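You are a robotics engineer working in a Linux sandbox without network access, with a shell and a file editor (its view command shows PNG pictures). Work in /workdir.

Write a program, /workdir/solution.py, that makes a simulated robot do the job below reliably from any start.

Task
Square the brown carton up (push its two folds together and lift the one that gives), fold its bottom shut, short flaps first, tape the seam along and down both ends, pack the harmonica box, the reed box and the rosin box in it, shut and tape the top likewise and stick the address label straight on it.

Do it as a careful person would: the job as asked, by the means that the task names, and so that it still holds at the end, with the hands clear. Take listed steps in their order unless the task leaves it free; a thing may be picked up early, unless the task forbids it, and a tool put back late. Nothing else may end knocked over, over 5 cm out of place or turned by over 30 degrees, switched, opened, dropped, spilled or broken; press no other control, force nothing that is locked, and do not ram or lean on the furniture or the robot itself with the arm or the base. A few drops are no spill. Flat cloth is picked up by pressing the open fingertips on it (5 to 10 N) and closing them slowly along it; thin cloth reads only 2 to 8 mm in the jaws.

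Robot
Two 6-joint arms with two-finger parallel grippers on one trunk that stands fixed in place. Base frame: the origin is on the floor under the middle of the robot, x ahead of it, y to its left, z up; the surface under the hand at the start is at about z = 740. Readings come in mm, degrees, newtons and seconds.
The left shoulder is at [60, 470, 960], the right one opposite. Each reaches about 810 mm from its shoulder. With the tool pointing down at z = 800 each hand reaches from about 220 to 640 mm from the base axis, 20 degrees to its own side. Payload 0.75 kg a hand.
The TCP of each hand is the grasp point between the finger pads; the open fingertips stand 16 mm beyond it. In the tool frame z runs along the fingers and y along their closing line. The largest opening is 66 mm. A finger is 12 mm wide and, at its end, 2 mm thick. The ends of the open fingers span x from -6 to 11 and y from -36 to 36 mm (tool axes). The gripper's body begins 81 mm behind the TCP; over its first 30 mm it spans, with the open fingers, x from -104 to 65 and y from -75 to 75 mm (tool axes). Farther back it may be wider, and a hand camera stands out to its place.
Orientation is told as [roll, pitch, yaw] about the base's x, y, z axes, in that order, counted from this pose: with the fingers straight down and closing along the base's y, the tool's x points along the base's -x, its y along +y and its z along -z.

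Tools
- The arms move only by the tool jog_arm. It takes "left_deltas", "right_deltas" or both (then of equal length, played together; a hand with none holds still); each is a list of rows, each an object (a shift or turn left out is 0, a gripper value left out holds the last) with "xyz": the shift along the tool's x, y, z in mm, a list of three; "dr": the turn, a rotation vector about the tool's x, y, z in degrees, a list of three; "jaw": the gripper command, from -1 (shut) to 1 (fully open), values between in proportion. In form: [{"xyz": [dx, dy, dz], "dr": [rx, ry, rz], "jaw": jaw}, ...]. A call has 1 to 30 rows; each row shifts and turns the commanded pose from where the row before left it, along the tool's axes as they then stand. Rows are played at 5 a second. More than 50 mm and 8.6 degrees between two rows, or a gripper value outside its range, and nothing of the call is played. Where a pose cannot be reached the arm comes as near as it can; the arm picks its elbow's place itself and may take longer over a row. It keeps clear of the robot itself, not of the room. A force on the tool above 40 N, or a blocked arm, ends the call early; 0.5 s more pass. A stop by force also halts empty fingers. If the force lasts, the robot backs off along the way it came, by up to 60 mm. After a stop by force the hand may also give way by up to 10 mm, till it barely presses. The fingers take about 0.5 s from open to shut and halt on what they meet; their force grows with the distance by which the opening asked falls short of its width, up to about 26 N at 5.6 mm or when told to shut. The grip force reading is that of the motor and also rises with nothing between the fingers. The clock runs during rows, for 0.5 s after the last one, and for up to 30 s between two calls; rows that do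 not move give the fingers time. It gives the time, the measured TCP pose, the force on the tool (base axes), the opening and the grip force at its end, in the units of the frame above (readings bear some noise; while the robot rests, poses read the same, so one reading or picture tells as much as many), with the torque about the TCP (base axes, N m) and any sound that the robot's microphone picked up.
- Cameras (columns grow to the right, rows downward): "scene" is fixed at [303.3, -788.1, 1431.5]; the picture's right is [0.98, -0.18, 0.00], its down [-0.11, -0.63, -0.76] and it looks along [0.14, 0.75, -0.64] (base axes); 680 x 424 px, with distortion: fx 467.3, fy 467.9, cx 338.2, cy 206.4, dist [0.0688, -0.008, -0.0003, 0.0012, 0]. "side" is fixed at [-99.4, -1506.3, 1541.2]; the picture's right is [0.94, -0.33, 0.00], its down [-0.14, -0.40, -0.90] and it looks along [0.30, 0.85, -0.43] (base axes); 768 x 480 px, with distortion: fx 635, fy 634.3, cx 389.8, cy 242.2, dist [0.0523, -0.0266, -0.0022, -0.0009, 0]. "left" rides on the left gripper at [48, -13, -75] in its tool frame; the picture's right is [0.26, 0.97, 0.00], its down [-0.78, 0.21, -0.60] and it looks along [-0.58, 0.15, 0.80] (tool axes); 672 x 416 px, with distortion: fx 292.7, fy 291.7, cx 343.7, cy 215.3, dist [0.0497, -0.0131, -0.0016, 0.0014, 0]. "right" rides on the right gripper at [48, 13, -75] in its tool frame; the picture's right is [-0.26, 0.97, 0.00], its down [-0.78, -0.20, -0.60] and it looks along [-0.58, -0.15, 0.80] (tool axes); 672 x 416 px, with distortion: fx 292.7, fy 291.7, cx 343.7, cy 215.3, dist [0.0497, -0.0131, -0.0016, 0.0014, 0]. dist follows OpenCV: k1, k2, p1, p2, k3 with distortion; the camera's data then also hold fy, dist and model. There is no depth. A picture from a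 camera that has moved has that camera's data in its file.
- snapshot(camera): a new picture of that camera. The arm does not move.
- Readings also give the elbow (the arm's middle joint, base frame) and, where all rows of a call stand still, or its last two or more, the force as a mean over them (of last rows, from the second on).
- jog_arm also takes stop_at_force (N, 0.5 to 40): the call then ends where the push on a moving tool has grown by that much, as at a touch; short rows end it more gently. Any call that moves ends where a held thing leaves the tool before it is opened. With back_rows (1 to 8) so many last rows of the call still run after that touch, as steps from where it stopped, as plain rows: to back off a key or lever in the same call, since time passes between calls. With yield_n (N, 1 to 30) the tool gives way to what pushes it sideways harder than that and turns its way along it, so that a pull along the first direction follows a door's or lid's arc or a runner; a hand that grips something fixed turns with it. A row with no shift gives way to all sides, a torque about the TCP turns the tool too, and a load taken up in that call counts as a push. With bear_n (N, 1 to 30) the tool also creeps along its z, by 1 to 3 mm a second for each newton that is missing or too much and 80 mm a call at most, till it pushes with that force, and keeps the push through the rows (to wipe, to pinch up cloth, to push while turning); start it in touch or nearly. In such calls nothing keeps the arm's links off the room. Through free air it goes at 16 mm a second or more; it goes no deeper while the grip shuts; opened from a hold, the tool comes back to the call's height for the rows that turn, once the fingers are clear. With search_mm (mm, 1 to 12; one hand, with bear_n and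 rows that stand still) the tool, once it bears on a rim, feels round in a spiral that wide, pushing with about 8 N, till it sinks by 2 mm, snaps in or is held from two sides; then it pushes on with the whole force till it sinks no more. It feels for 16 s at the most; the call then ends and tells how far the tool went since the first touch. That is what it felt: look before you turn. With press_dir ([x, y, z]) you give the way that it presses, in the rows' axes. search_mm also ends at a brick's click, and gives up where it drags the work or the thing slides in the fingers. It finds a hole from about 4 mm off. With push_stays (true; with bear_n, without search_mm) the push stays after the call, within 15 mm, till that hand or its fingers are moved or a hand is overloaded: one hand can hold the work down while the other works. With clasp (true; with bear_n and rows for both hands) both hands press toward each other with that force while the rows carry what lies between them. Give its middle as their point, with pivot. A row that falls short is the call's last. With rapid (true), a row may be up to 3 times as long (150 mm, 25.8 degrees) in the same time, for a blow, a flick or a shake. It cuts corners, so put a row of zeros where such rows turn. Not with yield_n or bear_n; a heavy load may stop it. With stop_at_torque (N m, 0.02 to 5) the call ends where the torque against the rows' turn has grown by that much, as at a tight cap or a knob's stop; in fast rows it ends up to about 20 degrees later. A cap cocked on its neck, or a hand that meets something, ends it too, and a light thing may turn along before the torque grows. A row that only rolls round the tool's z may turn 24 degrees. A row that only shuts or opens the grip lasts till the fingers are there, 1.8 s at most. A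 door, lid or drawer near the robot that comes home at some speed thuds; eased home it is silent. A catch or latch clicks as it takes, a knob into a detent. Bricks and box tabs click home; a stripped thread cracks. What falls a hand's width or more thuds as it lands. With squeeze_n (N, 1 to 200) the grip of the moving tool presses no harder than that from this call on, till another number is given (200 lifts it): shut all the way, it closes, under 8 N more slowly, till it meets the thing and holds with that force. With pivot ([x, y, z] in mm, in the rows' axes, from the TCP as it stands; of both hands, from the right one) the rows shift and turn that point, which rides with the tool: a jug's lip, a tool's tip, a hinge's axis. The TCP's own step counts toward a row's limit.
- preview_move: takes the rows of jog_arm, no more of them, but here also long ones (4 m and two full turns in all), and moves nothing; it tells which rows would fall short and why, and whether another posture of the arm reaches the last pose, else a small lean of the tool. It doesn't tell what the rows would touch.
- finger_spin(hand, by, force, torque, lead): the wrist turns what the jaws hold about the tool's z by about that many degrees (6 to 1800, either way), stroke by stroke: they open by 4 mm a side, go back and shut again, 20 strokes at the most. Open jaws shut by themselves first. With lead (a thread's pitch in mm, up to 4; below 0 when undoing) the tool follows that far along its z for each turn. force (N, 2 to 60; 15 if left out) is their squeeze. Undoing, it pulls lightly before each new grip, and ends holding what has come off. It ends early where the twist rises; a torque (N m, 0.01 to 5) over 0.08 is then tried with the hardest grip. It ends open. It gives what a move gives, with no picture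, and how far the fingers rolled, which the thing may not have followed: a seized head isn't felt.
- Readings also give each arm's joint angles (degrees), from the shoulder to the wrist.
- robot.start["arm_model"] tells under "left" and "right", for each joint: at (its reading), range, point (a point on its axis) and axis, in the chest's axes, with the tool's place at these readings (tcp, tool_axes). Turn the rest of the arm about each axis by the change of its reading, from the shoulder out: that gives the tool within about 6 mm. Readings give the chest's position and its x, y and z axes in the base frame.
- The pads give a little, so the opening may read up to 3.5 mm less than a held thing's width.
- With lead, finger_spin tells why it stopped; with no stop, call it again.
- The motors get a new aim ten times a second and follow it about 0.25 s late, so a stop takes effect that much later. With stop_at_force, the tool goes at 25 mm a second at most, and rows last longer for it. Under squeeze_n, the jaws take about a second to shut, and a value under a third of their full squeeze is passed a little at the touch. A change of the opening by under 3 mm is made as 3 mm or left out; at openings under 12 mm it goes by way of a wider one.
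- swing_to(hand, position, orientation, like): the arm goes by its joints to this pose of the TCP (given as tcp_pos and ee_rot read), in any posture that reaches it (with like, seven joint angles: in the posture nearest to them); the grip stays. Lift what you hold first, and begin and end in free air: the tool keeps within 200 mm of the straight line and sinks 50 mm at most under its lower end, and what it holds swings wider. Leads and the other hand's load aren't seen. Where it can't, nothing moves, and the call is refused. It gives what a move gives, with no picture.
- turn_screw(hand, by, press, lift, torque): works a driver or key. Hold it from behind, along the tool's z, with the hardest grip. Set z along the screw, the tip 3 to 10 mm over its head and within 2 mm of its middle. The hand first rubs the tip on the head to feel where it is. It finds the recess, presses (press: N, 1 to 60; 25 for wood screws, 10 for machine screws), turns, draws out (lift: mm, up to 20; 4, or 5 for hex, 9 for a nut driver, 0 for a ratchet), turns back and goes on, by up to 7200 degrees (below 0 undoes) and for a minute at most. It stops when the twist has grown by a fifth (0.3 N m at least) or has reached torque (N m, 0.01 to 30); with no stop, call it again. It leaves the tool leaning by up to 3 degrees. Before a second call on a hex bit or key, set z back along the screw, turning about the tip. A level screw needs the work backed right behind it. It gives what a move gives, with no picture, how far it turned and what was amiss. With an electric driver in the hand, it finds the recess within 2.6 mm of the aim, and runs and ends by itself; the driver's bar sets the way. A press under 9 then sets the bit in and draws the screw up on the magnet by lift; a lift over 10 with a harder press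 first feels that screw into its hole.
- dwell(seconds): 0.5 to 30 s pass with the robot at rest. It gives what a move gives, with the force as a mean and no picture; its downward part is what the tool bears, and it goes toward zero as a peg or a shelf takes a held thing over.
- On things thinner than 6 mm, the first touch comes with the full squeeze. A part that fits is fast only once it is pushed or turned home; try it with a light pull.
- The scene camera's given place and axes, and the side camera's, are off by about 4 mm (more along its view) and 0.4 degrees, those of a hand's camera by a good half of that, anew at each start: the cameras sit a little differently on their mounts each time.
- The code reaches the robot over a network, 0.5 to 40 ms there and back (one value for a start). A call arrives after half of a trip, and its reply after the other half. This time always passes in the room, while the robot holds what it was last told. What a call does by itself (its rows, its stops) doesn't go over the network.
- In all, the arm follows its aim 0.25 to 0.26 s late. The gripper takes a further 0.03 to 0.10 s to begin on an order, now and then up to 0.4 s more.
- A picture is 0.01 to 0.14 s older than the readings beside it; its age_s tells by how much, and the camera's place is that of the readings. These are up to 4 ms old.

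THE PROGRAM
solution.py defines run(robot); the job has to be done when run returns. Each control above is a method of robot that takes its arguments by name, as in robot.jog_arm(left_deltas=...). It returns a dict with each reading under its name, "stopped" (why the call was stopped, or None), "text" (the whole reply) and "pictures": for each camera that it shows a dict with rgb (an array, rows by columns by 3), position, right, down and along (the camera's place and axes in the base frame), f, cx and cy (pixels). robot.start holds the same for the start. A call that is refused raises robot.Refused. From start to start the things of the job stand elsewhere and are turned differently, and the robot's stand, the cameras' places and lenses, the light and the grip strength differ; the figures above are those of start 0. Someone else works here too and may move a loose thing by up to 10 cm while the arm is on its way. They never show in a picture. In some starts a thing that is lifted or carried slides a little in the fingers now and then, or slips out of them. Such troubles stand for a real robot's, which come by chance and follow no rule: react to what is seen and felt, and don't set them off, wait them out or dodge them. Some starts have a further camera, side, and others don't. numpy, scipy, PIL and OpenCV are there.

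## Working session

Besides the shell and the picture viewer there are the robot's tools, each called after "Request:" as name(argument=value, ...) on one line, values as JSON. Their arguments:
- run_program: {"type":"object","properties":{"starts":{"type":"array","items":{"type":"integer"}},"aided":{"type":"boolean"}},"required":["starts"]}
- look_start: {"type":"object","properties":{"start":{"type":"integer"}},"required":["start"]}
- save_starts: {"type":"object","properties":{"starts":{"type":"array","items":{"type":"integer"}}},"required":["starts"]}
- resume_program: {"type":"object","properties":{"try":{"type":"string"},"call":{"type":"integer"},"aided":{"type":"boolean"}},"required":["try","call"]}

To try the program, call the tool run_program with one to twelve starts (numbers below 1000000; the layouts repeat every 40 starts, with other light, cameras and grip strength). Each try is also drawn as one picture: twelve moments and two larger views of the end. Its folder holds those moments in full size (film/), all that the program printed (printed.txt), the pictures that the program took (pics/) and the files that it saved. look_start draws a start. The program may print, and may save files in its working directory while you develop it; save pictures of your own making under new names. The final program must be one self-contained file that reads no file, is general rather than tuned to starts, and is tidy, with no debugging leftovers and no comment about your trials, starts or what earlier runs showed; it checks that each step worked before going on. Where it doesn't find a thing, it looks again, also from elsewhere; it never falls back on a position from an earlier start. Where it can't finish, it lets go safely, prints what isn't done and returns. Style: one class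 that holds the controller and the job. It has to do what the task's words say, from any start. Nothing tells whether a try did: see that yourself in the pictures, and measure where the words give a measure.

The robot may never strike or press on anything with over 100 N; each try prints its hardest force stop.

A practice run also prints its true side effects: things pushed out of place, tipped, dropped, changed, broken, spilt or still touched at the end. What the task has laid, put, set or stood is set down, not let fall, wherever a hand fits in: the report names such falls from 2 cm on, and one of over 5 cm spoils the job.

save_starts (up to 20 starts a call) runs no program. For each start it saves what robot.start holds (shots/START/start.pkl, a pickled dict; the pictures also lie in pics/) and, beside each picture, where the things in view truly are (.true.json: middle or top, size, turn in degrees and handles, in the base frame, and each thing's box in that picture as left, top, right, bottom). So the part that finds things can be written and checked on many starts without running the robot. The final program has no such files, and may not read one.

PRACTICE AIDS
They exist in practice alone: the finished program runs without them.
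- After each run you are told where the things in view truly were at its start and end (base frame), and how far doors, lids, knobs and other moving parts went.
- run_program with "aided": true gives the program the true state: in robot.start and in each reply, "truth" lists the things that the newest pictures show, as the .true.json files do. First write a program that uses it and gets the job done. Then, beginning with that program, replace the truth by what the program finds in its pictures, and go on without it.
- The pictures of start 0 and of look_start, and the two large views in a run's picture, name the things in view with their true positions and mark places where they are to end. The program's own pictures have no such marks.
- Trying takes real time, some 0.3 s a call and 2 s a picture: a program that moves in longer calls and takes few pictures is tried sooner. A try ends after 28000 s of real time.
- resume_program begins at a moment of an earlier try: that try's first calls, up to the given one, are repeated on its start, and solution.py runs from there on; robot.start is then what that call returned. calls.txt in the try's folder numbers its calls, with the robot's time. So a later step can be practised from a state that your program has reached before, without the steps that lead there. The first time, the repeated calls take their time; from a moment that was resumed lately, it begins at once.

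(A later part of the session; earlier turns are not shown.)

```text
truly, at the end (base frame, mm): brown carton middle [418.0, -75.0, 792.0], turned -43.0 degrees; address label middle [383.0, -108.0, 845.0], turned -135.0 degrees; brown carton right top flap middle [417.0, -195.0, 839.0], turned to 90.0 degrees (shut 90.0, open 0.0); brown carton back top flap middle [333.0, -174.0, 843.0], turned to 90.2 degrees (shut 90.0, open 0.0); blue tape gun middle [472.0, -637.0, 769.0], turned 8.0 degrees; brown carton right wall middle [449.0, -224.0, 792.0], turned to 87.9 degrees (shut 90.0, open 0.0); brown carton back wall middle [304.0, -205.0, 792.0], turned to 92.1 degrees (shut 90.0, open 0.0); brown carton front top flap middle [389.0, -106.0, 843.0], turned to 90.3 degrees (shut 90.0, open 0.0)
truly, parts that move: brown carton left bottom flap turns from 90 (shut) to 0 (open) degrees: 0 at the start, 0 to 149 on the way, 89.7 at the end; brown carton front bottom flap turns from 90 (shut) to 0 (open) degrees: 0 at the start, -0.5 to 90.3 on the way, 90 at the end; brown carton left wall turns from 90 (shut) to 0 (open) degrees: 2 at the start, 2 to 135 on the way, 87.9 at the end; brown carton back bottom flap turns from 90 (shut) to 0 (open) degrees: 0 at the start, -1.6 to 90.3 on the way, 90 at the end; brown carton back wall turns from 90 (shut) to 0 (open) degrees: 178 at the start, 45 to 178 on the way, 92.1 at the end; brown carton left top flap turns from 90 (shut) to 0 (open) degrees: 0 at the start, 0 to 149.8 on the way, 90 at the end; brown carton front top flap turns from 90 (shut) to 0 (open) degrees: 0 at the start, -0.9 to 90.3 on the way, 90.3 at the end; brown carton right bottom flap turns from 90 (shut) to 0 (open) degrees: -0 at the start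, -0 to 149 on the way, 89.7 at the end

start 216: the program ran to its end; ended at 1536 s after 766 calls; force stops 0; side effects: none; picture: runs/085_start216/film.png
truly, at the start (base frame, mm): brown carton middle [443.0, -233.0, 742.0], turned -91.0 degrees; harmonica box middle [403.0, 53.0, 755.0], turned -132.0 degrees; brown carton inside top [398.0, -232.0, 828.0], turned -91.0 degrees; reed box middle [507.0, -40.0, 753.0], turned -87.0 degrees; rosin box middle [458.0, 254.0, 754.0], turned -41.0 degrees; address label middle [623.0, 144.0, 815.0], turned -108.0 degrees; brown carton left bottom flap middle [354.0, -196.0, 749.0], turned to 0.0 degrees (shut 90.0, open 0.0); brown carton front bottom flap middle [349.0, -231.0, 742.0], turned to 0.0 degrees (shut 90.0, open 0.0); brown carton left wall middle [444.0, -198.0, 749.0], turned to 2.0 degrees (shut 90.0, open 0.0); brown carton back bottom flap middle [346.0, -401.0, 752.0], turned to 0.0 degrees (shut 90.0, open 0.0); brown carton back wall middle [439.0, -403.0, 752.0], turned to 178.0 degrees (shut 90.0, open 0.0); brown carton left top flap middle [534.0, -200.0, 749.0], turned to 0.0 degrees (shut 90.0, open 0.0); brown carton front top flap middle [537.0, -235.0, 742.0], turned to 0.0 degrees (shut 90.0, open 0.0); brown carton right bottom flap middle [349.0, -436.0, 745.0], turned to -0.0 degrees (shut 90.0, open 0.0); brown carton right wall middle [439.0, -438.0, 745.0], turned to 2.0 degrees (shut 90.0, open 0.0); brown carton back top flap middle [533.0, -405.0, 752.0], turned to 0.0 degrees (shut 90.0, open 0.0)
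truly, at the end (base frame, mm): brown carton middle [481.0, -64.0, 792.0], turned -43.0 degrees; address label middle [390.0, -154.0, 845.0], turned -134.0 degrees; brown carton back top flap middle [391.0, -158.0, 843.0], turned to 90.2 degrees (shut 90.0, open 0.0); brown carton right top flap middle [479.0, -181.0, 838.0], turned to 91.3 degrees (shut 90.0, open 0.0); brown carton back wall middle [362.0, -190.0, 792.0], turned to 89.7 degrees (shut 90.0, open 0.0); blue tape gun middle [553.0, -601.0, 769.0], turned 6.0 degrees; brown carton right wall middle [510.0, -210.0, 792.0], turned to 90.3 degrees (shut 90.0, open 0.0)
truly, parts that move: brown carton left bottom flap turns from 90 (shut) to 0 (open) degrees: 0 at the start, 0 to 150.1 on the way, 89.7 at the end; brown carton front bottom flap turns from 90 (shut) to 0 (open) degrees: 0 at the start, -0.6 to 90.3 on the way, 90 at the end; brown carton left wall turns from 90 (shut) to 0 (open) degrees: 2 at the start, 2 to 135 on the way, 90.3 at the end; brown carton back bottom flap turns from 90 (shut) to 0 (open) degrees: 0 at the start, -1.8 to 90.3 on the way, 90 at the end; brown carton back wall turns from 90 (shut) to 0 (open) degrees: 178 at the start, 45 to 178 on the way, 89.7 at the end; brown carton left top flap turns from 90 (shut) to 0 (open) degrees: 0 at the start, 0 to 135.8 on the way, 90 at the end; brown carton front top flap turns from 90 (shut) to 0 (open) degrees: 0 at the start, -1.3 to 90.3 on the way, 90.2 at the end; brown carton right bottom flap turns from 90 (shut) to 0 (open) degrees: -0 at the start, -0 to 149 on the way, 89.7 at the end
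Couldn't put the reed box aside: the reed box has moved.

start 217: the program ran to its end; ended at 1553 s after 751 calls; force stops 0; side effects: none; picture: runs/085_start217/film.png
truly, at the start (base frame, mm): brown carton middle [442.0, -244.0, 742.0], turned -92.0 degrees; harmonica box middle [339.0, 100.0, 755.0], turned -163.0 degrees; brown carton inside top [397.0, -242.0, 828.0], turned -92.0 degrees; reed box middle [351.0, -52.0, 753.0], turned 53.0 degrees; rosin box middle [450.0, 119.0, 754.0], turned -91.0 degrees; address label middle [553.0, 40.0, 815.0], turned -84.0 degrees; brown carton back wall middle [435.0, -414.0, 752.0], turned to 178.0 degrees (shut 90.0, open 0.0); brown carton back bottom flap middle [341.0, -410.0, 752.0], turned to 0.0 degrees (shut 90.0, open 0.0); brown carton right wall middle [433.0, -449.0, 745.0], turned to 2.0 degrees (shut 90.0, open 0.0); brown carton right bottom flap middle [343.0, -445.0, 745.0], turned to -0.0 degrees (shut 90.0, open 0.0); brown carton back top flap middle [528.0, -418.0, 752.0], turned to 0.0 degrees (shut 90.0, open 0.0); brown carton front bottom flap middle [348.0, -240.0, 742.0], turned to 0.0 degrees (shut 90.0, open 0.0); brown carton right top flap middle [523.0, -453.0, 745.0], turned to -0.0 degrees (shut 90.0, open 0.0); brown carton left wall middle [443.0, -209.0, 749.0], turned to 2.0 degrees (shut 90.0, open 0.0); brown carton left bottom flap middle [353.0, -205.0, 749.0], turned to 0.0 degrees (shut 90.0, open 0.0); brown carton front top flap middle [535.0, -248.0, 742.0], turned to 0.0 degrees (shut 90.0, open 0.0)
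truly, at the end (base frame, mm): brown carton middle [426.0, -99.0, 792.0], turned -46.0 degrees; address label middle [391.0, -124.0, 845.0], turned -134.0 degrees; brown carton right top flap middle [420.0, -217.0, 839.0], turned to 90.2 degrees (shut 90.0, open 0.0); brown carton back top flap middle [335.0, -192.0, 843.0], turned to 90.2 degrees (shut 90.0, open 0.0); brown carton right wall middle [450.0, -248.0, 792.0], turned to 88.9 degrees (shut 90.0, open 0.0); brown carton back wall middle [304.0, -222.0, 792.0], turned to 91.1 degrees (shut 90.0, open 0.0); blue tape gun middle [456.0, -663.0, 769.0], turned 8.0 degrees; brown carton front top flap middle [395.0, -129.0, 843.0], turned to 90.3 degrees (shut 90.0, open 0.0); brown carton left top flap middle [311.0, -104.0, 839.0], turned to 90.4 degrees (shut 90.0, open 0.0); brown carton back bottom flap middle [335.0, -192.0, 742.0], turned to 90.0 degrees (shut 90.0, open 0.0)
truly, parts that move: brown carton back wall turns from 90 (shut) to 0 (open) degrees: 178 at the start, 45 to 178 on the way, 91.1 at the end; brown carton back bottom flap turns from 90 (shut) to 0 (open) degrees: 0 at the start, -1.2 to 90.3 on the way, 90 at the end; brown carton right wall turns from 90 (shut) to 0 (open) degrees: 2 at the start, 2 to 135 on the way, 88.9 at the end; brown carton right bottom flap turns from 90 (shut) to 0 (open) degrees: -0 at the start, -0 to 147.4 on the way, 89.7 at the end; brown carton back top flap turns from 90 (shut) to 0 (open) degrees: 0 at the start, -0.8 to 90.3 on the way, 90.2 at the end; brown carton front bottom flap turns from 90 (shut) to 0 (open) degrees: 0 at the start, -1 to 90.3 on the way, 90 at the end; brown carton right top flap turns from 90 (shut) to 0 (open) degrees: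 -0 at the start, -0 to 148.3 on the way, 90.2 at the end; brown carton left wall turns from 90 (shut) to 0 (open) degrees: 2 at the start, 2 to 135 on the way, 88.9 at the end

start 218: the program ran to its end; ended at 1594 s after 768 calls; force stops 0; side effects: none; picture: runs/085_start218/film.png
truly, at the start (base frame, mm): brown carton middle [390.0, -215.0, 742.0], turned -90.0 degrees; harmonica box middle [270.0, 38.0, 755.0], turned -37.0 degrees; brown carton inside top [345.0, -215.0, 828.0], turned -90.0 degrees; reed box middle [340.0, 158.0, 753.0], turned 1.0 degrees; rosin box middle [435.0, 127.0, 754.0], turned -170.0 degrees; address label middle [520.0, 20.0, 815.0], turned -90.0 degrees; label feeder middle [546.0, 20.0, 777.0], turned -90.0 degrees; brown carton left bottom flap middle [300.0, -180.0, 749.0], turned to 0.0 degrees (shut 90.0, open 0.0); brown carton front bottom flap middle [296.0, -215.0, 742.0], turned to 0.0 degrees (shut 90.0, open 0.0); brown carton left wall middle [390.0, -180.0, 749.0], turned to 2.0 degrees (shut 90.0, open 0.0); brown carton back bottom flap middle [296.0, -385.0, 752.0], turned to 0.0 degrees (shut 90.0, open 0.0); brown carton back wall middle [390.0, -385.0, 752.0], turned to 178.0 degrees (shut 90.0, open 0.0); brown carton right bottom flap middle [300.0, -420.0, 745.0], turned to -0.0 degrees (shut 90.0, open 0.0); brown carton left top flap middle [480.0, -180.0, 749.0], turned to 0.0 degrees (shut 90.0, open 0.0); brown carton front top flap middle [484.0, -215.0, 742.0], turned to 0.0 degrees (shut 90.0, open 0.0); brown carton right wall middle [390.0, -420.0, 745.0], turned to 2.0 degrees (shut 90.0, open 0.0)
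truly, at the end (base frame, mm): brown carton middle [446.0, -121.0, 792.0], turned -42.0 degrees; address label middle [409.0, -155.0, 845.0], turned -131.0 degrees; brown carton back top flap middle [358.0, -217.0, 843.0], turned to 90.2 degrees (shut 90.0, open 0.0); brown carton right top flap middle [446.0, -238.0, 838.0], turned to 91.9 degrees (shut 90.0, open 0.0); blue tape gun middle [417.0, -639.0, 769.0], turned 9.0 degrees; brown carton back wall middle [329.0, -249.0, 792.0], turned to 89.7 degrees (shut 90.0, open 0.0); brown carton right wall middle [477.0, -267.0, 792.0], turned to 90.3 degrees (shut 90.0, open 0.0); brown carton front top flap middle [417.0, -153.0, 843.0], turned to 90.3 degrees (shut 90.0, open 0.0); brown carton left top flap middle [329.0, -132.0, 839.0], turned to 90.0 degrees (shut 90.0, open 0.0)
truly, parts that move: brown carton left bottom flap turns from 90 (shut) to 0 (open) degrees: 0 at the start, 0 to 148.6 on the way, 89.7 at the end; brown carton front bottom flap turns from 90 (shut) to 0 (open) degrees: 0 at the start, 0 to 90.3 on the way, 90 at the end; brown carton left wall turns from 90 (shut) to 0 (open) degrees: 2 at the start, 2 to 135 on the way, 90.3 at the end; brown carton back bottom flap turns from 90 (shut) to 0 (open) degrees: 0 at the start, -2.5 to 90.3 on the way, 90 at the end; brown carton back wall turns from 90 (shut) to 0 (open) degrees: 178 at the start, 45 to 178 on the way, 89.7 at the end; brown carton right bottom flap turns from 90 (shut) to 0 (open) degrees: -0 at the start, -0 to 149.8 on the way, 89.7 at the end; brown carton left top flap turns from 90 (shut) to 0 (open) degrees: 0 at the start, 0 to 135.6 on the way, 90 at the end; brown carton front top flap turns from 90 (shut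) to 0 (open) degrees: 0 at the start, -1.1 to 90.3 on the way, 90.3 at the end

start 219: the program ran to its end; ended at 1630 s after 786 calls; force stops 0; side effects: none; picture: runs/085_start219/film.png
truly, at the start (base frame, mm): brown carton middle [386.0, -160.0, 742.0], turned -60.0 degrees; harmonica box middle [518.0, 321.0, 755.0], turned -6.0 degrees; brown carton inside top [348.0, -182.0, 828.0], turned -60.0 degrees; reed box middle [389.0, 234.0, 753.0], turned 76.0 degrees; rosin box middle [447.0, 55.0, 754.0], turned -171.0 degrees; address label middle [564.0, 144.0, 815.0], turned -83.0 degrees; brown carton left wall middle [368.0, -129.0, 749.0], turned to 2.0 degrees (shut 90.0, open 0.0); brown carton left bottom flap middle [291.0, -175.0, 749.0], turned to 0.0 degrees (shut 90.0, open 0.0); brown carton left top flap middle [446.0, -84.0, 749.0], turned to 0.0 degrees (shut 90.0, open 0.0); brown carton front bottom flap middle [305.0, -207.0, 742.0], turned to 0.0 degrees (shut 90.0, open 0.0); brown carton front top flap middle [467.0, -112.0, 742.0], turned to 0.0 degrees (shut 90.0, open 0.0); brown carton back wall middle [472.0, -306.0, 752.0], turned to 178.0 degrees (shut 90.0, open 0.0); brown carton back bottom flap middle [391.0, -354.0, 752.0], turned to 0.0 degrees (shut 90.0, open 0.0); brown carton back top flap middle [553.0, -259.0, 752.0], turned to 0.0 degrees (shut 90.0, open 0.0); brown carton right wall middle [490.0, -337.0, 745.0], turned to 2.0 degrees (shut 90.0, open 0.0); brown carton right bottom flap middle [412.0, -382.0, 745.0], turned to -0.0 degrees (shut 90.0, open 0.0)
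truly, at the end (base frame, mm): brown carton middle [441.0, -75.0, 792.0], turned -43.0 degrees; address label middle [405.0, -109.0, 845.0], turned -132.0 degrees; blue tape gun middle [459.0, -538.0, 769.0], turned 8.0 degrees; brown carton right top flap middle [440.0, -192.0, 838.0], turned to 91.6 degrees (shut 90.0, open 0.0); brown carton back top flap middle [352.0, -170.0, 843.0], turned to 90.2 degrees (shut 90.0, open 0.0); brown carton back wall middle [323.0, -202.0, 792.0], turned to 89.8 degrees (shut 90.0, open 0.0); brown carton right wall middle [472.0, -221.0, 792.0], turned to 90.2 degrees (shut 90.0, open 0.0); brown carton front top flap middle [412.0, -107.0, 843.0], turned to 90.3 degrees (shut 90.0, open 0.0)
truly, parts that move: brown carton left wall turns from 90 (shut) to 0 (open) degrees: 2 at the start, 2 to 135 on the way, 90.2 at the end; brown carton left bottom flap turns from 90 (shut) to 0 (open) degrees: 0 at the start, 0 to 150 on the way, 89.7 at the end; brown carton left top flap turns from 90 (shut) to 0 (open) degrees: 0 at the start, 0 to 135.7 on the way, 90 at the end; brown carton front bottom flap turns from 90 (shut) to 0 (open) degrees: 0 at the start, -0.7 to 90.3 on the way, 90 at the end; brown carton front top flap turns from 90 (shut) to 0 (open) degrees: 0 at the start, -0.9 to 90.3 on the way, 90.3 at the end; brown carton back wall turns from 90 (shut) to 0 (open) degrees: 178 at the start, 45 to 178 on the way, 89.8 at the end; brown carton back bottom flap turns from 90 (shut) to 0 (open) degrees: 0 at the start, -1.5 to 90.3 on the way, 90 at the end; brown carton back top flap turns from 90 (shut) to 0 (open) degrees: 0 at the start, 0 to 90.3 on the way, 90.2 at the end
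Couldn't put the reed box aside: the reed box has moved.

start 220: the program ran to its end; ended at 1689 s after 830 calls; force stops 0; side effects: none; picture: runs/085_start220/film.png
truly, at the start (base frame, mm): brown carton middle [394.0, -150.0, 742.0], turned -72.0 degrees; harmonica box middle [299.0, 81.0, 755.0], turned -7.0 degrees; brown carton inside top [352.0, -163.0, 828.0], turned -72.0 degrees; reed box middle [608.0, -93.0, 753.0], turned 114.0 degrees; rosin box middle [458.0, 267.0, 754.0], turned 168.0 degrees; address label middle [458.0, 72.0, 815.0], turned -76.0 degrees; label feeder middle [483.0, 79.0, 777.0], turned -76.0 degrees; brown carton left wall middle [384.0, -117.0, 749.0], turned to 2.0 degrees (shut 90.0, open 0.0); brown carton left bottom flap middle [298.0, -144.0, 749.0], turned to 0.0 degrees (shut 90.0, open 0.0); brown carton front bottom flap middle [305.0, -178.0, 742.0], turned to 0.0 degrees (shut 90.0, open 0.0); brown carton back wall middle [446.0, -312.0, 752.0], turned to 178.0 degrees (shut 90.0, open 0.0); brown carton back bottom flap middle [356.0, -340.0, 752.0], turned to 0.0 degrees (shut 90.0, open 0.0); brown carton left top flap middle [470.0, -89.0, 749.0], turned to 0.0 degrees (shut 90.0, open 0.0); brown carton front top flap middle [484.0, -122.0, 742.0], turned to 0.0 degrees (shut 90.0, open 0.0); brown carton right wall middle [456.0, -346.0, 745.0], turned to 2.0 degrees (shut 90.0, open 0.0); brown carton right bottom flap middle [371.0, -373.0, 745.0], turned to -0.0 degrees (shut 90.0, open 0.0)
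truly, at the end (base frame, mm): brown carton middle [437.0, -74.0, 792.0], turned -43.0 degrees; address label middle [403.0, -109.0, 845.0], turned -132.0 degrees; blue tape gun middle [512.0, -552.0, 769.0], turned 28.0 degrees; brown carton right top flap middle [436.0, -194.0, 839.0], turned to 90.0 degrees (shut 90.0, open 0.0); brown carton back top flap middle [352.0, -173.0, 843.0], turned to 90.2 degrees (shut 90.0, open 0.0); brown carton back wall middle [322.0, -205.0, 792.0], turned to 91.8 degrees (shut 90.0, open 0.0); brown carton right wall middle [468.0, -223.0, 792.0], turned to 88.2 degrees (shut 90.0, open 0.0); brown carton front top flap middle [407.0, -106.0, 843.0], turned to 90.3 degrees (shut 90.0, open 0.0)
truly, parts that move: brown carton left wall turns from 90 (shut) to 0 (open) degrees: 2 at the start, 2 to 135 on the way, 88.2 at the end; brown carton left bottom flap turns from 90 (shut) to 0 (open) degrees: 0 at the start, 0 to 148.5 on the way, 89.7 at the end; brown carton front bottom flap turns from 90 (shut) to 0 (open) degrees: 0 at the start, 0 to 90.3 on the way, 90 at the end; brown carton back wall turns from 90 (shut) to 0 (open) degrees: 178 at the start, 45 to 178 on the way, 91.8 at the end; brown carton back bottom flap turns from 90 (shut) to 0 (open) degrees: 0 at the start, -1.8 to 90.3 on the way, 90 at the end; brown carton left top flap turns from 90 (shut) to 0 (open) degrees: 0 at the start, 0 to 147.4 on the way, 90 at the end; brown carton front top flap turns from 90 (shut) to 0 (open) degrees: 0 at the start, -1.3 to 90.3 on the way, 90.3 at the end; brown carton right wall turns from 90 (shut) to 0 (open) degrees: 2 at the start, 2 to 94.2 on the way, 88.2 at the end
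Couldn't pack the reed box: the reed box doesn't come within reach.

start 221: the program ran to its end; ended at 433 s after 155 calls; force stops 0; side effects: none; picture: runs/085_start221/film.png
truly, at the start (base frame, mm): brown carton middle [336.0, -215.0, 742.0], turned -77.0 degrees; harmonica box middle [221.0, 56.0, 755.0], turned -92.0 degrees; brown carton inside top [293.0, -225.0, 828.0], turned -77.0 degrees; reed box middle [308.0, 21.0, 753.0], turned -102.0 degrees; rosin box middle [284.0, 197.0, 754.0], turned 144.0 degrees; address label middle [541.0, -42.0, 815.0], turned -87.0 degrees; brown carton back top flap middle [466.0, -359.0, 752.0], turned to 0.0 degrees (shut 90.0, open 0.0); brown carton back wall middle [375.0, -381.0, 752.0], turned to 178.0 degrees (shut 90.0, open 0.0); brown carton right top flap middle [471.0, -394.0, 745.0], turned to -0.0 degrees (shut 90.0, open 0.0); brown carton right wall middle [383.0, -415.0, 745.0], turned to 2.0 degrees (shut 90.0, open 0.0); brown carton front top flap middle [428.0, -194.0, 742.0], turned to 0.0 degrees (shut 90.0, open 0.0); brown carton back bottom flap middle [284.0, -402.0, 752.0], turned to 0.0 degrees (shut 90.0, open 0.0); brown carton left top flap middle [416.0, -160.0, 749.0], turned to 0.0 degrees (shut 90.0, open 0.0); brown carton left wall middle [328.0, -181.0, 749.0], turned to 2.0 degrees (shut 90.0, open 0.0); brown carton right bottom flap middle [296.0, -435.0, 745.0], turned to -0.0 degrees (shut 90.0, open 0.0); brown carton front bottom flap middle [245.0, -237.0, 742.0], turned to 0.0 degrees (shut 90.0, open 0.0)
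truly, at the end (base frame, mm): brown carton middle [336.0, -215.0, 742.0], turned -77.0 degrees; harmonica box middle [221.0, 56.0, 755.0], turned -92.0 degrees; brown carton inside top [293.0, -225.0, 828.0], turned -77.0 degrees; reed box middle [284.0, 310.0, 753.0], turned 180.0 degrees; rosin box middle [391.0, 310.0, 754.0], turned -180.0 degrees; address label middle [541.0, -42.0, 815.0], turned -87.0 degrees; brown carton back wall middle [375.0, -381.0, 752.0], turned to 178.0 degrees (shut 90.0, open 0.0); brown carton right bottom flap middle [296.0, -435.0, 745.0], turned to -0.0 degrees (shut 90.0, open 0.0); brown carton back bottom flap middle [284.0, -402.0, 752.0], turned to 0.0 degrees (shut 90.0, open 0.0); brown carton right wall middle [383.0, -415.0, 745.0], turned to 2.0 degrees (shut 90.0, open 0.0); blue tape gun middle [419.0, -596.0, 769.0], turned 8.0 degrees; brown carton right top flap middle [471.0, -394.0, 745.0], turned to -0.0 degrees (shut 90.0, open 0.0); brown carton back top flap middle [466.0, -359.0, 752.0], turned to 0.0 degrees (shut 90.0, open 0.0); brown carton front bottom flap middle [245.0, -237.0, 742.0], turned to 0.0 degrees (shut 90.0, open 0.0)
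truly, parts that move: brown carton back top flap turns from 90 (shut) to 0 (open) degrees: 0 at the start, 0 to 0 on the way, 0 at the end; brown carton back wall turns from 90 (shut) to 0 (open) degrees: 178 at the start, 178 to 178 on the way, 178 at the end; brown carton right top flap turns from 90 (shut) to 0 (open) degrees: -0 at the start, -0 to -0 on the way, -0 at the end; brown carton right wall turns from 90 (shut) to 0 (open) degrees: 2 at the start, 2 to 2 on the way, 2 at the end; brown carton front top flap turns from 90 (shut) to 0 (open) degrees: 0 at the start, 0 to 0 on the way, 0 at the end; brown carton back bottom flap turns from 90 (shut) to 0 (open) degrees: 0 at the start, 0 to 0 on the way, 0 at the end; brown carton left top flap turns from 90 (shut) to 0 (open) degrees: 0 at the start, 0 to 0 on the way, 0 at the end; brown carton left wall turns from 90 (shut) to 0 (open) degrees: 2 at the start, 2 to 2 on the way, 2 at the end
Couldn't put the harmonica box aside: no hand finds a way to move the harmonica box.
Couldn't put the harmonica box aside: no hand finds a way to move the harmonica box.
Couldn't put the harmonica box aside: no hand finds a way to move the harmonica box.
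Couldn't put the harmonica box aside: no hand finds a way to move the harmonica box.
Couldn't put the harmonica box aside: no hand finds a way to move the harmonica box.
Giving up, as it didn't manage to put the harmonica box aside. Not done: square the carton, fold the short bottom flaps, tape the bottom, turn the carton over, pack the harmonica box, pack the reed box, pack the rosin box, fold the short top flaps, tape the top, lay the label on, press the label down.

start 222: the program ran to its end; ended at 1592 s after 765 calls; force stops 0; side effects: none; picture: runs/085_start222/film.png
truly, at the start (base frame, mm): brown carton middle [413.0, -141.0, 742.0], turned -85.0 degrees; harmonica box middle [267.0, 99.0, 755.0], turned 84.0 degrees; brown carton inside top [369.0, -145.0, 828.0], turned -85.0 degrees; reed box middle [358.0, 50.0, 753.0], turned -15.0 degrees; rosin box middle [324.0, 234.0, 754.0], turned 97.0 degrees; address label middle [466.0, 77.0, 815.0], turned -89.0 degrees; brown carton left bottom flap middle [321.0, -114.0, 749.0], turned to 0.0 degrees (shut 90.0, open 0.0); brown carton front bottom flap middle [320.0, -149.0, 742.0], turned to 0.0 degrees (shut 90.0, open 0.0); brown carton left wall middle [410.0, -106.0, 749.0], turned to 2.0 degrees (shut 90.0, open 0.0); brown carton back bottom flap middle [334.0, -319.0, 752.0], turned to 0.0 degrees (shut 90.0, open 0.0); brown carton back wall middle [428.0, -311.0, 752.0], turned to 178.0 degrees (shut 90.0, open 0.0); brown carton left top flap middle [500.0, -99.0, 749.0], turned to 0.0 degrees (shut 90.0, open 0.0); brown carton front top flap middle [507.0, -134.0, 742.0], turned to 0.0 degrees (shut 90.0, open 0.0); brown carton right bottom flap middle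 [341.0, -353.0, 745.0], turned to -0.0 degrees (shut 90.0, open 0.0); label feeder middle [492.0, 77.0, 777.0], turned -89.0 degrees; brown carton right wall middle [431.0, -346.0, 745.0], turned to 2.0 degrees (shut 90.0, open 0.0)
truly, at the end (base frame, mm): brown carton middle [446.0, -71.0, 792.0], turned -41.0 degrees; address label middle [410.0, -99.0, 845.0], turned -130.0 degrees; blue tape gun middle [433.0, -576.0, 769.0], turned -1.0 degrees; brown carton back top flap middle [359.0, -168.0, 843.0], turned to 90.2 degrees (shut 90.0, open 0.0); brown carton right top flap middle [448.0, -187.0, 838.0], turned to 91.8 degrees (shut 90.0, open 0.0); brown carton back wall middle [331.0, -200.0, 792.0], turned to 89.7 degrees (shut 90.0, open 0.0); brown carton right wall middle [480.0, -216.0, 792.0], turned to 90.3 degrees (shut 90.0, open 0.0)
truly, parts that move: brown carton left bottom flap turns from 90 (shut) to 0 (open) degrees: 0 at the start, 0 to 147.9 on the way, 89.7 at the end; brown carton front bottom flap turns from 90 (shut) to 0 (open) degrees: 0 at the start, -0.5 to 90.3 on the way, 90 at the end; brown carton left wall turns from 90 (shut) to 0 (open) degrees: 2 at the start, 2 to 135 on the way, 90.3 at the end; brown carton back bottom flap turns from 90 (shut) to 0 (open) degrees: 0 at the start, -1.7 to 90.3 on the way, 90 at the end; brown carton back wall turns from 90 (shut) to 0 (open) degrees: 178 at the start, 45 to 178 on the way, 89.7 at the end; brown carton left top flap turns from 90 (shut) to 0 (open) degrees: 0 at the start, 0 to 135.7 on the way, 90 at the end; brown carton front top flap turns from 90 (shut) to 0 (open) degrees: 0 at the start, -1.5 to 90.3 on the way, 90.3 at the end; brown carton right bottom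 flap turns from 90 (shut) to 0 (open) degrees: -0 at the start, -0 to 147.2 on the way, 89.7 at the end
Couldn't pack the harmonica box: a move was stopped: stopped in row 7 (left hand): the held thing left the tool; the commanded pose is now the measured one.

start 223: the program ran to its end; ended at 703 s after 365 calls; force stops 0; side effects: none; picture: runs/085_start223/film.png
truly, at the start (base frame, mm): brown carton middle [405.0, -160.0, 742.0], turned -97.0 degrees; harmonica box middle [375.0, 202.0, 755.0], turned 177.0 degrees; brown carton inside top [361.0, -155.0, 828.0], turned -97.0 degrees; reed box middle [357.0, 57.0, 753.0], turned -93.0 degrees; rosin box middle [447.0, 56.0, 754.0], turned 113.0 degrees; address label middle [531.0, 84.0, 815.0], turned -87.0 degrees; brown carton back wall middle [385.0, -329.0, 752.0], turned to 178.0 degrees (shut 90.0, open 0.0); brown carton back top flap middle [478.0, -340.0, 752.0], turned to 0.0 degrees (shut 90.0, open 0.0); brown carton front top flap middle [498.0, -172.0, 742.0], turned to 0.0 degrees (shut 90.0, open 0.0); brown carton left wall middle [409.0, -126.0, 749.0], turned to 2.0 degrees (shut 90.0, open 0.0); brown carton right wall middle [380.0, -364.0, 745.0], turned to 2.0 degrees (shut 90.0, open 0.0); brown carton left top flap middle [499.0, -136.0, 749.0], turned to 0.0 degrees (shut 90.0, open 0.0); brown carton right top flap middle [470.0, -375.0, 745.0], turned to -0.0 degrees (shut 90.0, open 0.0); brown carton back bottom flap middle [292.0, -318.0, 752.0], turned to 0.0 degrees (shut 90.0, open 0.0); brown carton front bottom flap middle [312.0, -149.0, 742.0], turned to 0.0 degrees (shut 90.0, open 0.0); brown carton left bottom flap middle [320.0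, -115.0, 749.0], turned to 0.0 degrees (shut 90.0, open 0.0)
truly, at the end (base frame, mm): brown carton middle [476.0, -122.0, 876.0], turned 132.0 degrees; harmonica box middle [528.0, 281.0, 755.0], turned 0.0 degrees; brown carton inside top [412.0, -180.0, 920.0], turned 132.0 degrees; rosin box middle [405.0, 309.0, 754.0], turned 0.0 degrees; address label middle [531.0, 84.0, 815.0], turned -87.0 degrees; brown carton left bottom flap middle [472.0, -230.0, 966.0], turned to 1.0 degrees (shut 90.0, open 0.0); brown carton back bottom flap middle [303.0, -159.0, 969.0], turned to -5.4 degrees (shut 90.0, open 0.0); brown carton left wall middle [472.0, -230.0, 876.0], turned to 58.5 degrees (shut 90.0, open 0.0); blue tape gun middle [494.0, -590.0, 769.0], turned -10.0 degrees; brown carton back wall middle [307.0, -156.0, 875.0], turned to 121.5 degrees (shut 90.0, open 0.0); brown carton front bottom flap middle [477.0, -121.0, 970.0], turned to -2.1 degrees (shut 90.0, open 0.0); brown carton left top flap middle [473.0, -230.0, 786.0], turned to -0.8 degrees (shut 90.0, open 0.0); brown carton back top flap middle [301.0, -161.0, 782.0], turned to -10.6 degrees (shut 90.0, open 0.0); brown carton right bottom flap middle [310.0, -48.0, 966.0], turned to -1.3 degrees (shut 90.0, open 0.0)
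truly, parts that move: brown carton back wall turns from 90 (shut) to 0 (open) degrees: 178 at the start, 45 to 178 on the way, 121.5 at the end; brown carton back top flap turns from 90 (shut) to 0 (open) degrees: 0 at the start, -27.1 to 5.7 on the way, -10.6 at the end; brown carton front top flap turns from 90 (shut) to 0 (open) degrees: 0 at the start, -0.2 to 2.3 on the way, 0.2 at the end; brown carton left wall turns from 90 (shut) to 0 (open) degrees: 2 at the start, 2 to 135 on the way, 58.5 at the end; brown carton right wall turns from 90 (shut) to 0 (open) degrees: 2 at the start, 2 to 135 on the way, 58.5 at the end; brown carton left top flap turns from 90 (shut) to 0 (open) degrees: 0 at the start, -5 to 0 on the way, -0.8 at the end; brown carton right top flap turns from 90 (shut) to 0 (open) degrees: -0 at the start, -4 to -0 on the way, -0.8 at the end; brown carton back bottom flap turns from 90 (shut) to 0 (open) degrees: 0 at the start, -17.7 to 0 on the way, -5.4 at the end
Couldn't put the harmonica box aside: a move was stopped: stopped in row 6 (left hand): the held thing left the tool; the commanded pose is now the measured one.
Couldn't move the carton for folding its bottom: the flap isn't in the left hand.
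Couldn't move the carton for folding its bottom: the flap isn't in the left hand.
Giving up, as it didn't manage to move the carton for folding its bottom. Not done: tape the bottom, turn the carton over, pack the harmonica box, pack the reed box, pack the rosin box, fold the short top flaps, tape the top, lay the label on, press the label down.
```

```bash
cd /workdir && ls work | head -80 && wc -l work/src/*
```

```text
__pycache__
base.py
bot.py
bot_old.py
build.sh
c1.png
c2.png
c3.png
cal1.py
cal2.py
cal3.py
cal4.py
cal5.py
cal6.py
case.py
des1.py
des2.py
des3.py
des4.py
design.py
dev.py
dev_v1.py
dry.py
dry_all.txt
dry_out.txt
dryall
e11.py
e12.py
e13.py
ed.py
edge.py
film.py
final.py
geo.pkl
gunpath.py
gunrect.py
gunx.py
inhand.py
job_copy.py
lab.py
lay.py
lay2.py
lay3.py
layouts.pkl
lg
log.txt
m1.png
m2.png
maps.py
mont.py
pic.py
plotl.py
re_081_155.pkl
re_081_159.pkl
re_083_205.pkl
re_083_209.pkl
rect.py
replay.py
sag.py
sec
see.py
sl.py
solution_081.py
solution_083.py
solution_085.py
sq.py
src
src_v1
src_v10
src_v11
src_v12
src_v13
src_v14
src_v2
src_v3
src_v4
src_v5
src_v6
src_v7
src_v8
    57 work/src/00_head.py
   246 work/src/10_geom.py
   135 work/src/11_moves.py
   176 work/src/12_shapes.py
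   339 work/src/20_ctl.py
   137 work/src/30_see.py
   180 work/src/35_survey.py
   200 work/src/40_plan.py
    80 work/src/50_square.py
    60 work/src/52_stand.py
    65 work/src/55_clasp.py
   138 work/src/58_pack.py
    95 work/src/60_fold.py
   169 work/src/70_tape.py
   122 work/src/80_label.py
   128 work/src/90_job.py
  2327 total
```

```bash
cd /workdir && cat work/src/58_pack.py
```

```text
    # ---- Moving the small boxes

    def plan_carry(self, name, frame, routes):
        """The best way to take a small box at frame and set it down along one of routes, lists of its poses; or None."""
        _, width, height = self.things[name].extras
        opening = min(OPENING, width + 16)
        for hand in HANDS:
            plans = []
            for tilt, roll in itertools.product((0, 12, -12, 22, -22, 40, -40), (0, 180)):
                grasp = tip_at((0, 0, 8 - height / 2), lean(0, tilt, roll))
                tool = placed(frame, grasp)
                first, path = self.rate(hand, [shifted(tool, 70 * frame[1][:, 2]), tool], (name,), opening)
                if first > 0:
                    fingers = self.balls(hand, path[1], opening)[:2 * len(FINGER)]
                    first = min(first, 2 * room_between(fingers, self.obstacles("table", name)) + 12)
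                for route in routes if first > 0 else ():
                    second, later = self.rate(hand, [placed(pose, grasp) for pose in route], (name,), width + 10)
                    if second > 0:
                        plans.append(SimpleNamespace(merit=min(first, second) + 0.05 * (first + second), hand=hand, grasp=grasp,
                                                     opening=opening, first=path[0], later=later[0], route=route))
            if plans:
                return max(plans, key=lambda plan: plan.merit)
        return None

    def draw_near(self, name, routes):
        """Drags a small box that no hand can take to a place at which one can."""
        box = self.things[name]
        start, (length, width, height) = box.frame, box.extras
        spots = [vec(x * (length / 2 - 9), y * (width / 2 - 9), height / 2) for x in (0, 1, -1) for y in (0, 1, -1)]
        obstacles = self.obstacles("table", name)
        least = min(room_between(footprint(box, start), obstacles), 5) - 2
        for by in sorted(itertools.product(range(-160, 161, 20), repeat=2), key=lambda by: math.hypot(*by))[1:]:
            goal = shifted(start, (*by, 0))
            if (goal[0][0] > self.edge + 25
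                    and all(room_between(footprint(box, frame), obstacles) > least for frame in between(start, goal, 8))
                    and all(self.plan_carry(name, frame, routes) for frame in between(start, goal, 4)[2:])
                    and self.drag_alone(name, goal, spots)):
                return
        raise RuntimeError(f"no hand finds a way to move the {name}")

    def carry(self, name, routes):
        """Takes a small box and sets it down along the best of routes, lists of its poses."""
        self.handled = name
        for _ in range(3):
            plan = self.plan_carry(name, self.things[name].frame, routes)
            if plan:
                break
            self.draw_near(name, routes)
        else:
            raise RuntimeError(f"the {name} doesn't come within reach")
        hand, (length, width, _) = plan.hand, self.things[name].extras
        self.note(name, hand, plan.grasp[1][:, 2], "score %.0f" % plan.merit)
        self.clear_for(hand)
        self.grip({hand: OPENING})
        self.travel(hand, plan.first)
        rise = 28 * self.things[name].frame[1][:, 2]
        self.go(hand, shifted(placed(self.confirm(name, hand), plan.grasp), rise))
        tool = placed(self.confirm(name, hand), plan.grasp)
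        self.grip({hand: plan.opening})
        self.settle({hand: shifted(tool, rise)})
        self.nudge(hand, -rise, step=8)
        self.grip({hand: 0}, squeeze_n=10)
        self.show("gripped")
        self.take(hand, name, width, plan.grasp, vec(*[(x * (length - width), 0, 0, width / 2) for x in (-0.5, 0, 0.5)]))
        self.go(hand, shifted(tool, 70 * UP), step=10)
        self.travel(hand, plan.later)
        self.set_down(hand, plan.route, width + 8)

    def check_grip(self, hand, name, width):
        if not max(width - 6, 0.6) < self.gap(hand) < width + 4:
            raise RuntimeError(f"the {name} isn't in the {hand} hand")

    def check_hold(self, hand):
        if self.gap(hand) < 12:
            raise RuntimeError(f"the {self.holds[hand]} has slipped from the {hand} hand")

    def take(self, hand, name, width, grasp, balls, weight=0):
        """Checks that a hand holds a thing, which is these balls in its own frame, and from now on counts it as its load."""
        self.check_grip(hand, name, width)
        inside = seen_from(grasp, ORIGIN)
        self.holds[hand], self.grasp[hand], self.load[hand] = name, grasp, carried(inside, balls)
        self.burden[hand] = weight, inside[0]
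        del self.room[name]

    def set_down(self, hand, route, opening):
        """Takes what a hand holds along route, a list of its poses, lets go of it and comes back the same way."""
        name = self.holds[hand]
        poses = [placed(pose, self.grasp[hand]) for pose in route]
        self.check_hold(hand)
        self.settle({hand: poses[0]})
        poses = [shifted(pose, self.goal(hand)[0] - poses[0][0]) for pose in poses]
        self.go(hand, *poses[1:-1], shifted(poses[-1], 10 * UP), step=12)
        self.go(hand, poses[-1], step=4)
        self.check_hold(hand)
        self.show("down")
        self.unload(hand)
        self.go(hand, poses[-1], hold=1)
        self.grip({hand: opening}, squeeze_n=200)
        self.register(name, moved(self.things[name], level(*route[-1][0], yaw_of(route[-1]))))
        self.handled = None
        self.go(hand, *poses[-2::-1], step=12)
        self.grip({hand: OPENING})

    def unload(self, hand):
        self.holds[hand], self.load[hand], self.burden[hand] = None, np.zeros((0, 4)), (0, np.zeros(3))

    def pack(self, name):
        """Sets a box into the carton: the two long ones side by side in its middle, the small one on them."""
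        top = self.things["carton"].frame
        side = {"reed box": 1, "harmonica box": -1, "rosin box": 0}[name]
        floor = -95 if side else max(self.things[other].extras[2] for other in ITEMS if other != name) - 96
        _, width, height = self.things[name].extras
        rest = floor + width / 2 * sin(15 * abs(side)) + height / 2 * cos(15 * side)
        steps = [(0, 135, 0), (0, 20, 0), (0, rest + 35, 0), (28, rest + 27, 15), (28, rest, 15)]
        self.room["carton"] = blocks(top, *[((s * (LENGTH - 2), 0, -8), (4, 2 * BREADTH, 188)) for s in (1, -1)],
                                     *[((0, s * (BREADTH - 2), -8), (2 * LENGTH, 4, 188)) for s in (1, -1)])
        self.carry(name, [[placed(top, (vec(0, y * side, z), rx(roll * side) @ rz(about))) for y, z, roll in steps]
                          for about in (0, 180)])
        self.register("carton", self.things["carton"])
        self.handled = name
        if not self.is_packed(name):
            raise RuntimeError(f"the {name} isn't in the carton")
        self.handled = None

    def is_packed(self, name):
        """Looks into the open carton, and tells whether a small box is in it."""
        top = self.things["carton"].frame
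        self.clear_for(LEFT)
        view = self.look(LEFT, top[0] - 75 * UP, itertools.product((yaw_of(top), yaw_of(top) + 180), (0, 8), (350, 400)))
        points = carried(top, lattice(range(-110, 111, 5), range(-75, 76, 5), (-65,)))[:, :3]
        shown = sample(likeness(view, ITEM_COLOURS[name]), project(view, self.eye(view), points)[None]) > 0.3
        self.note("inside", name, 25 * shown.sum())
        if 25 * shown.sum() < 700:
            return False
        self.room.pop(name, None)
        self.done.add(f"pack the {name}")
        return True
```

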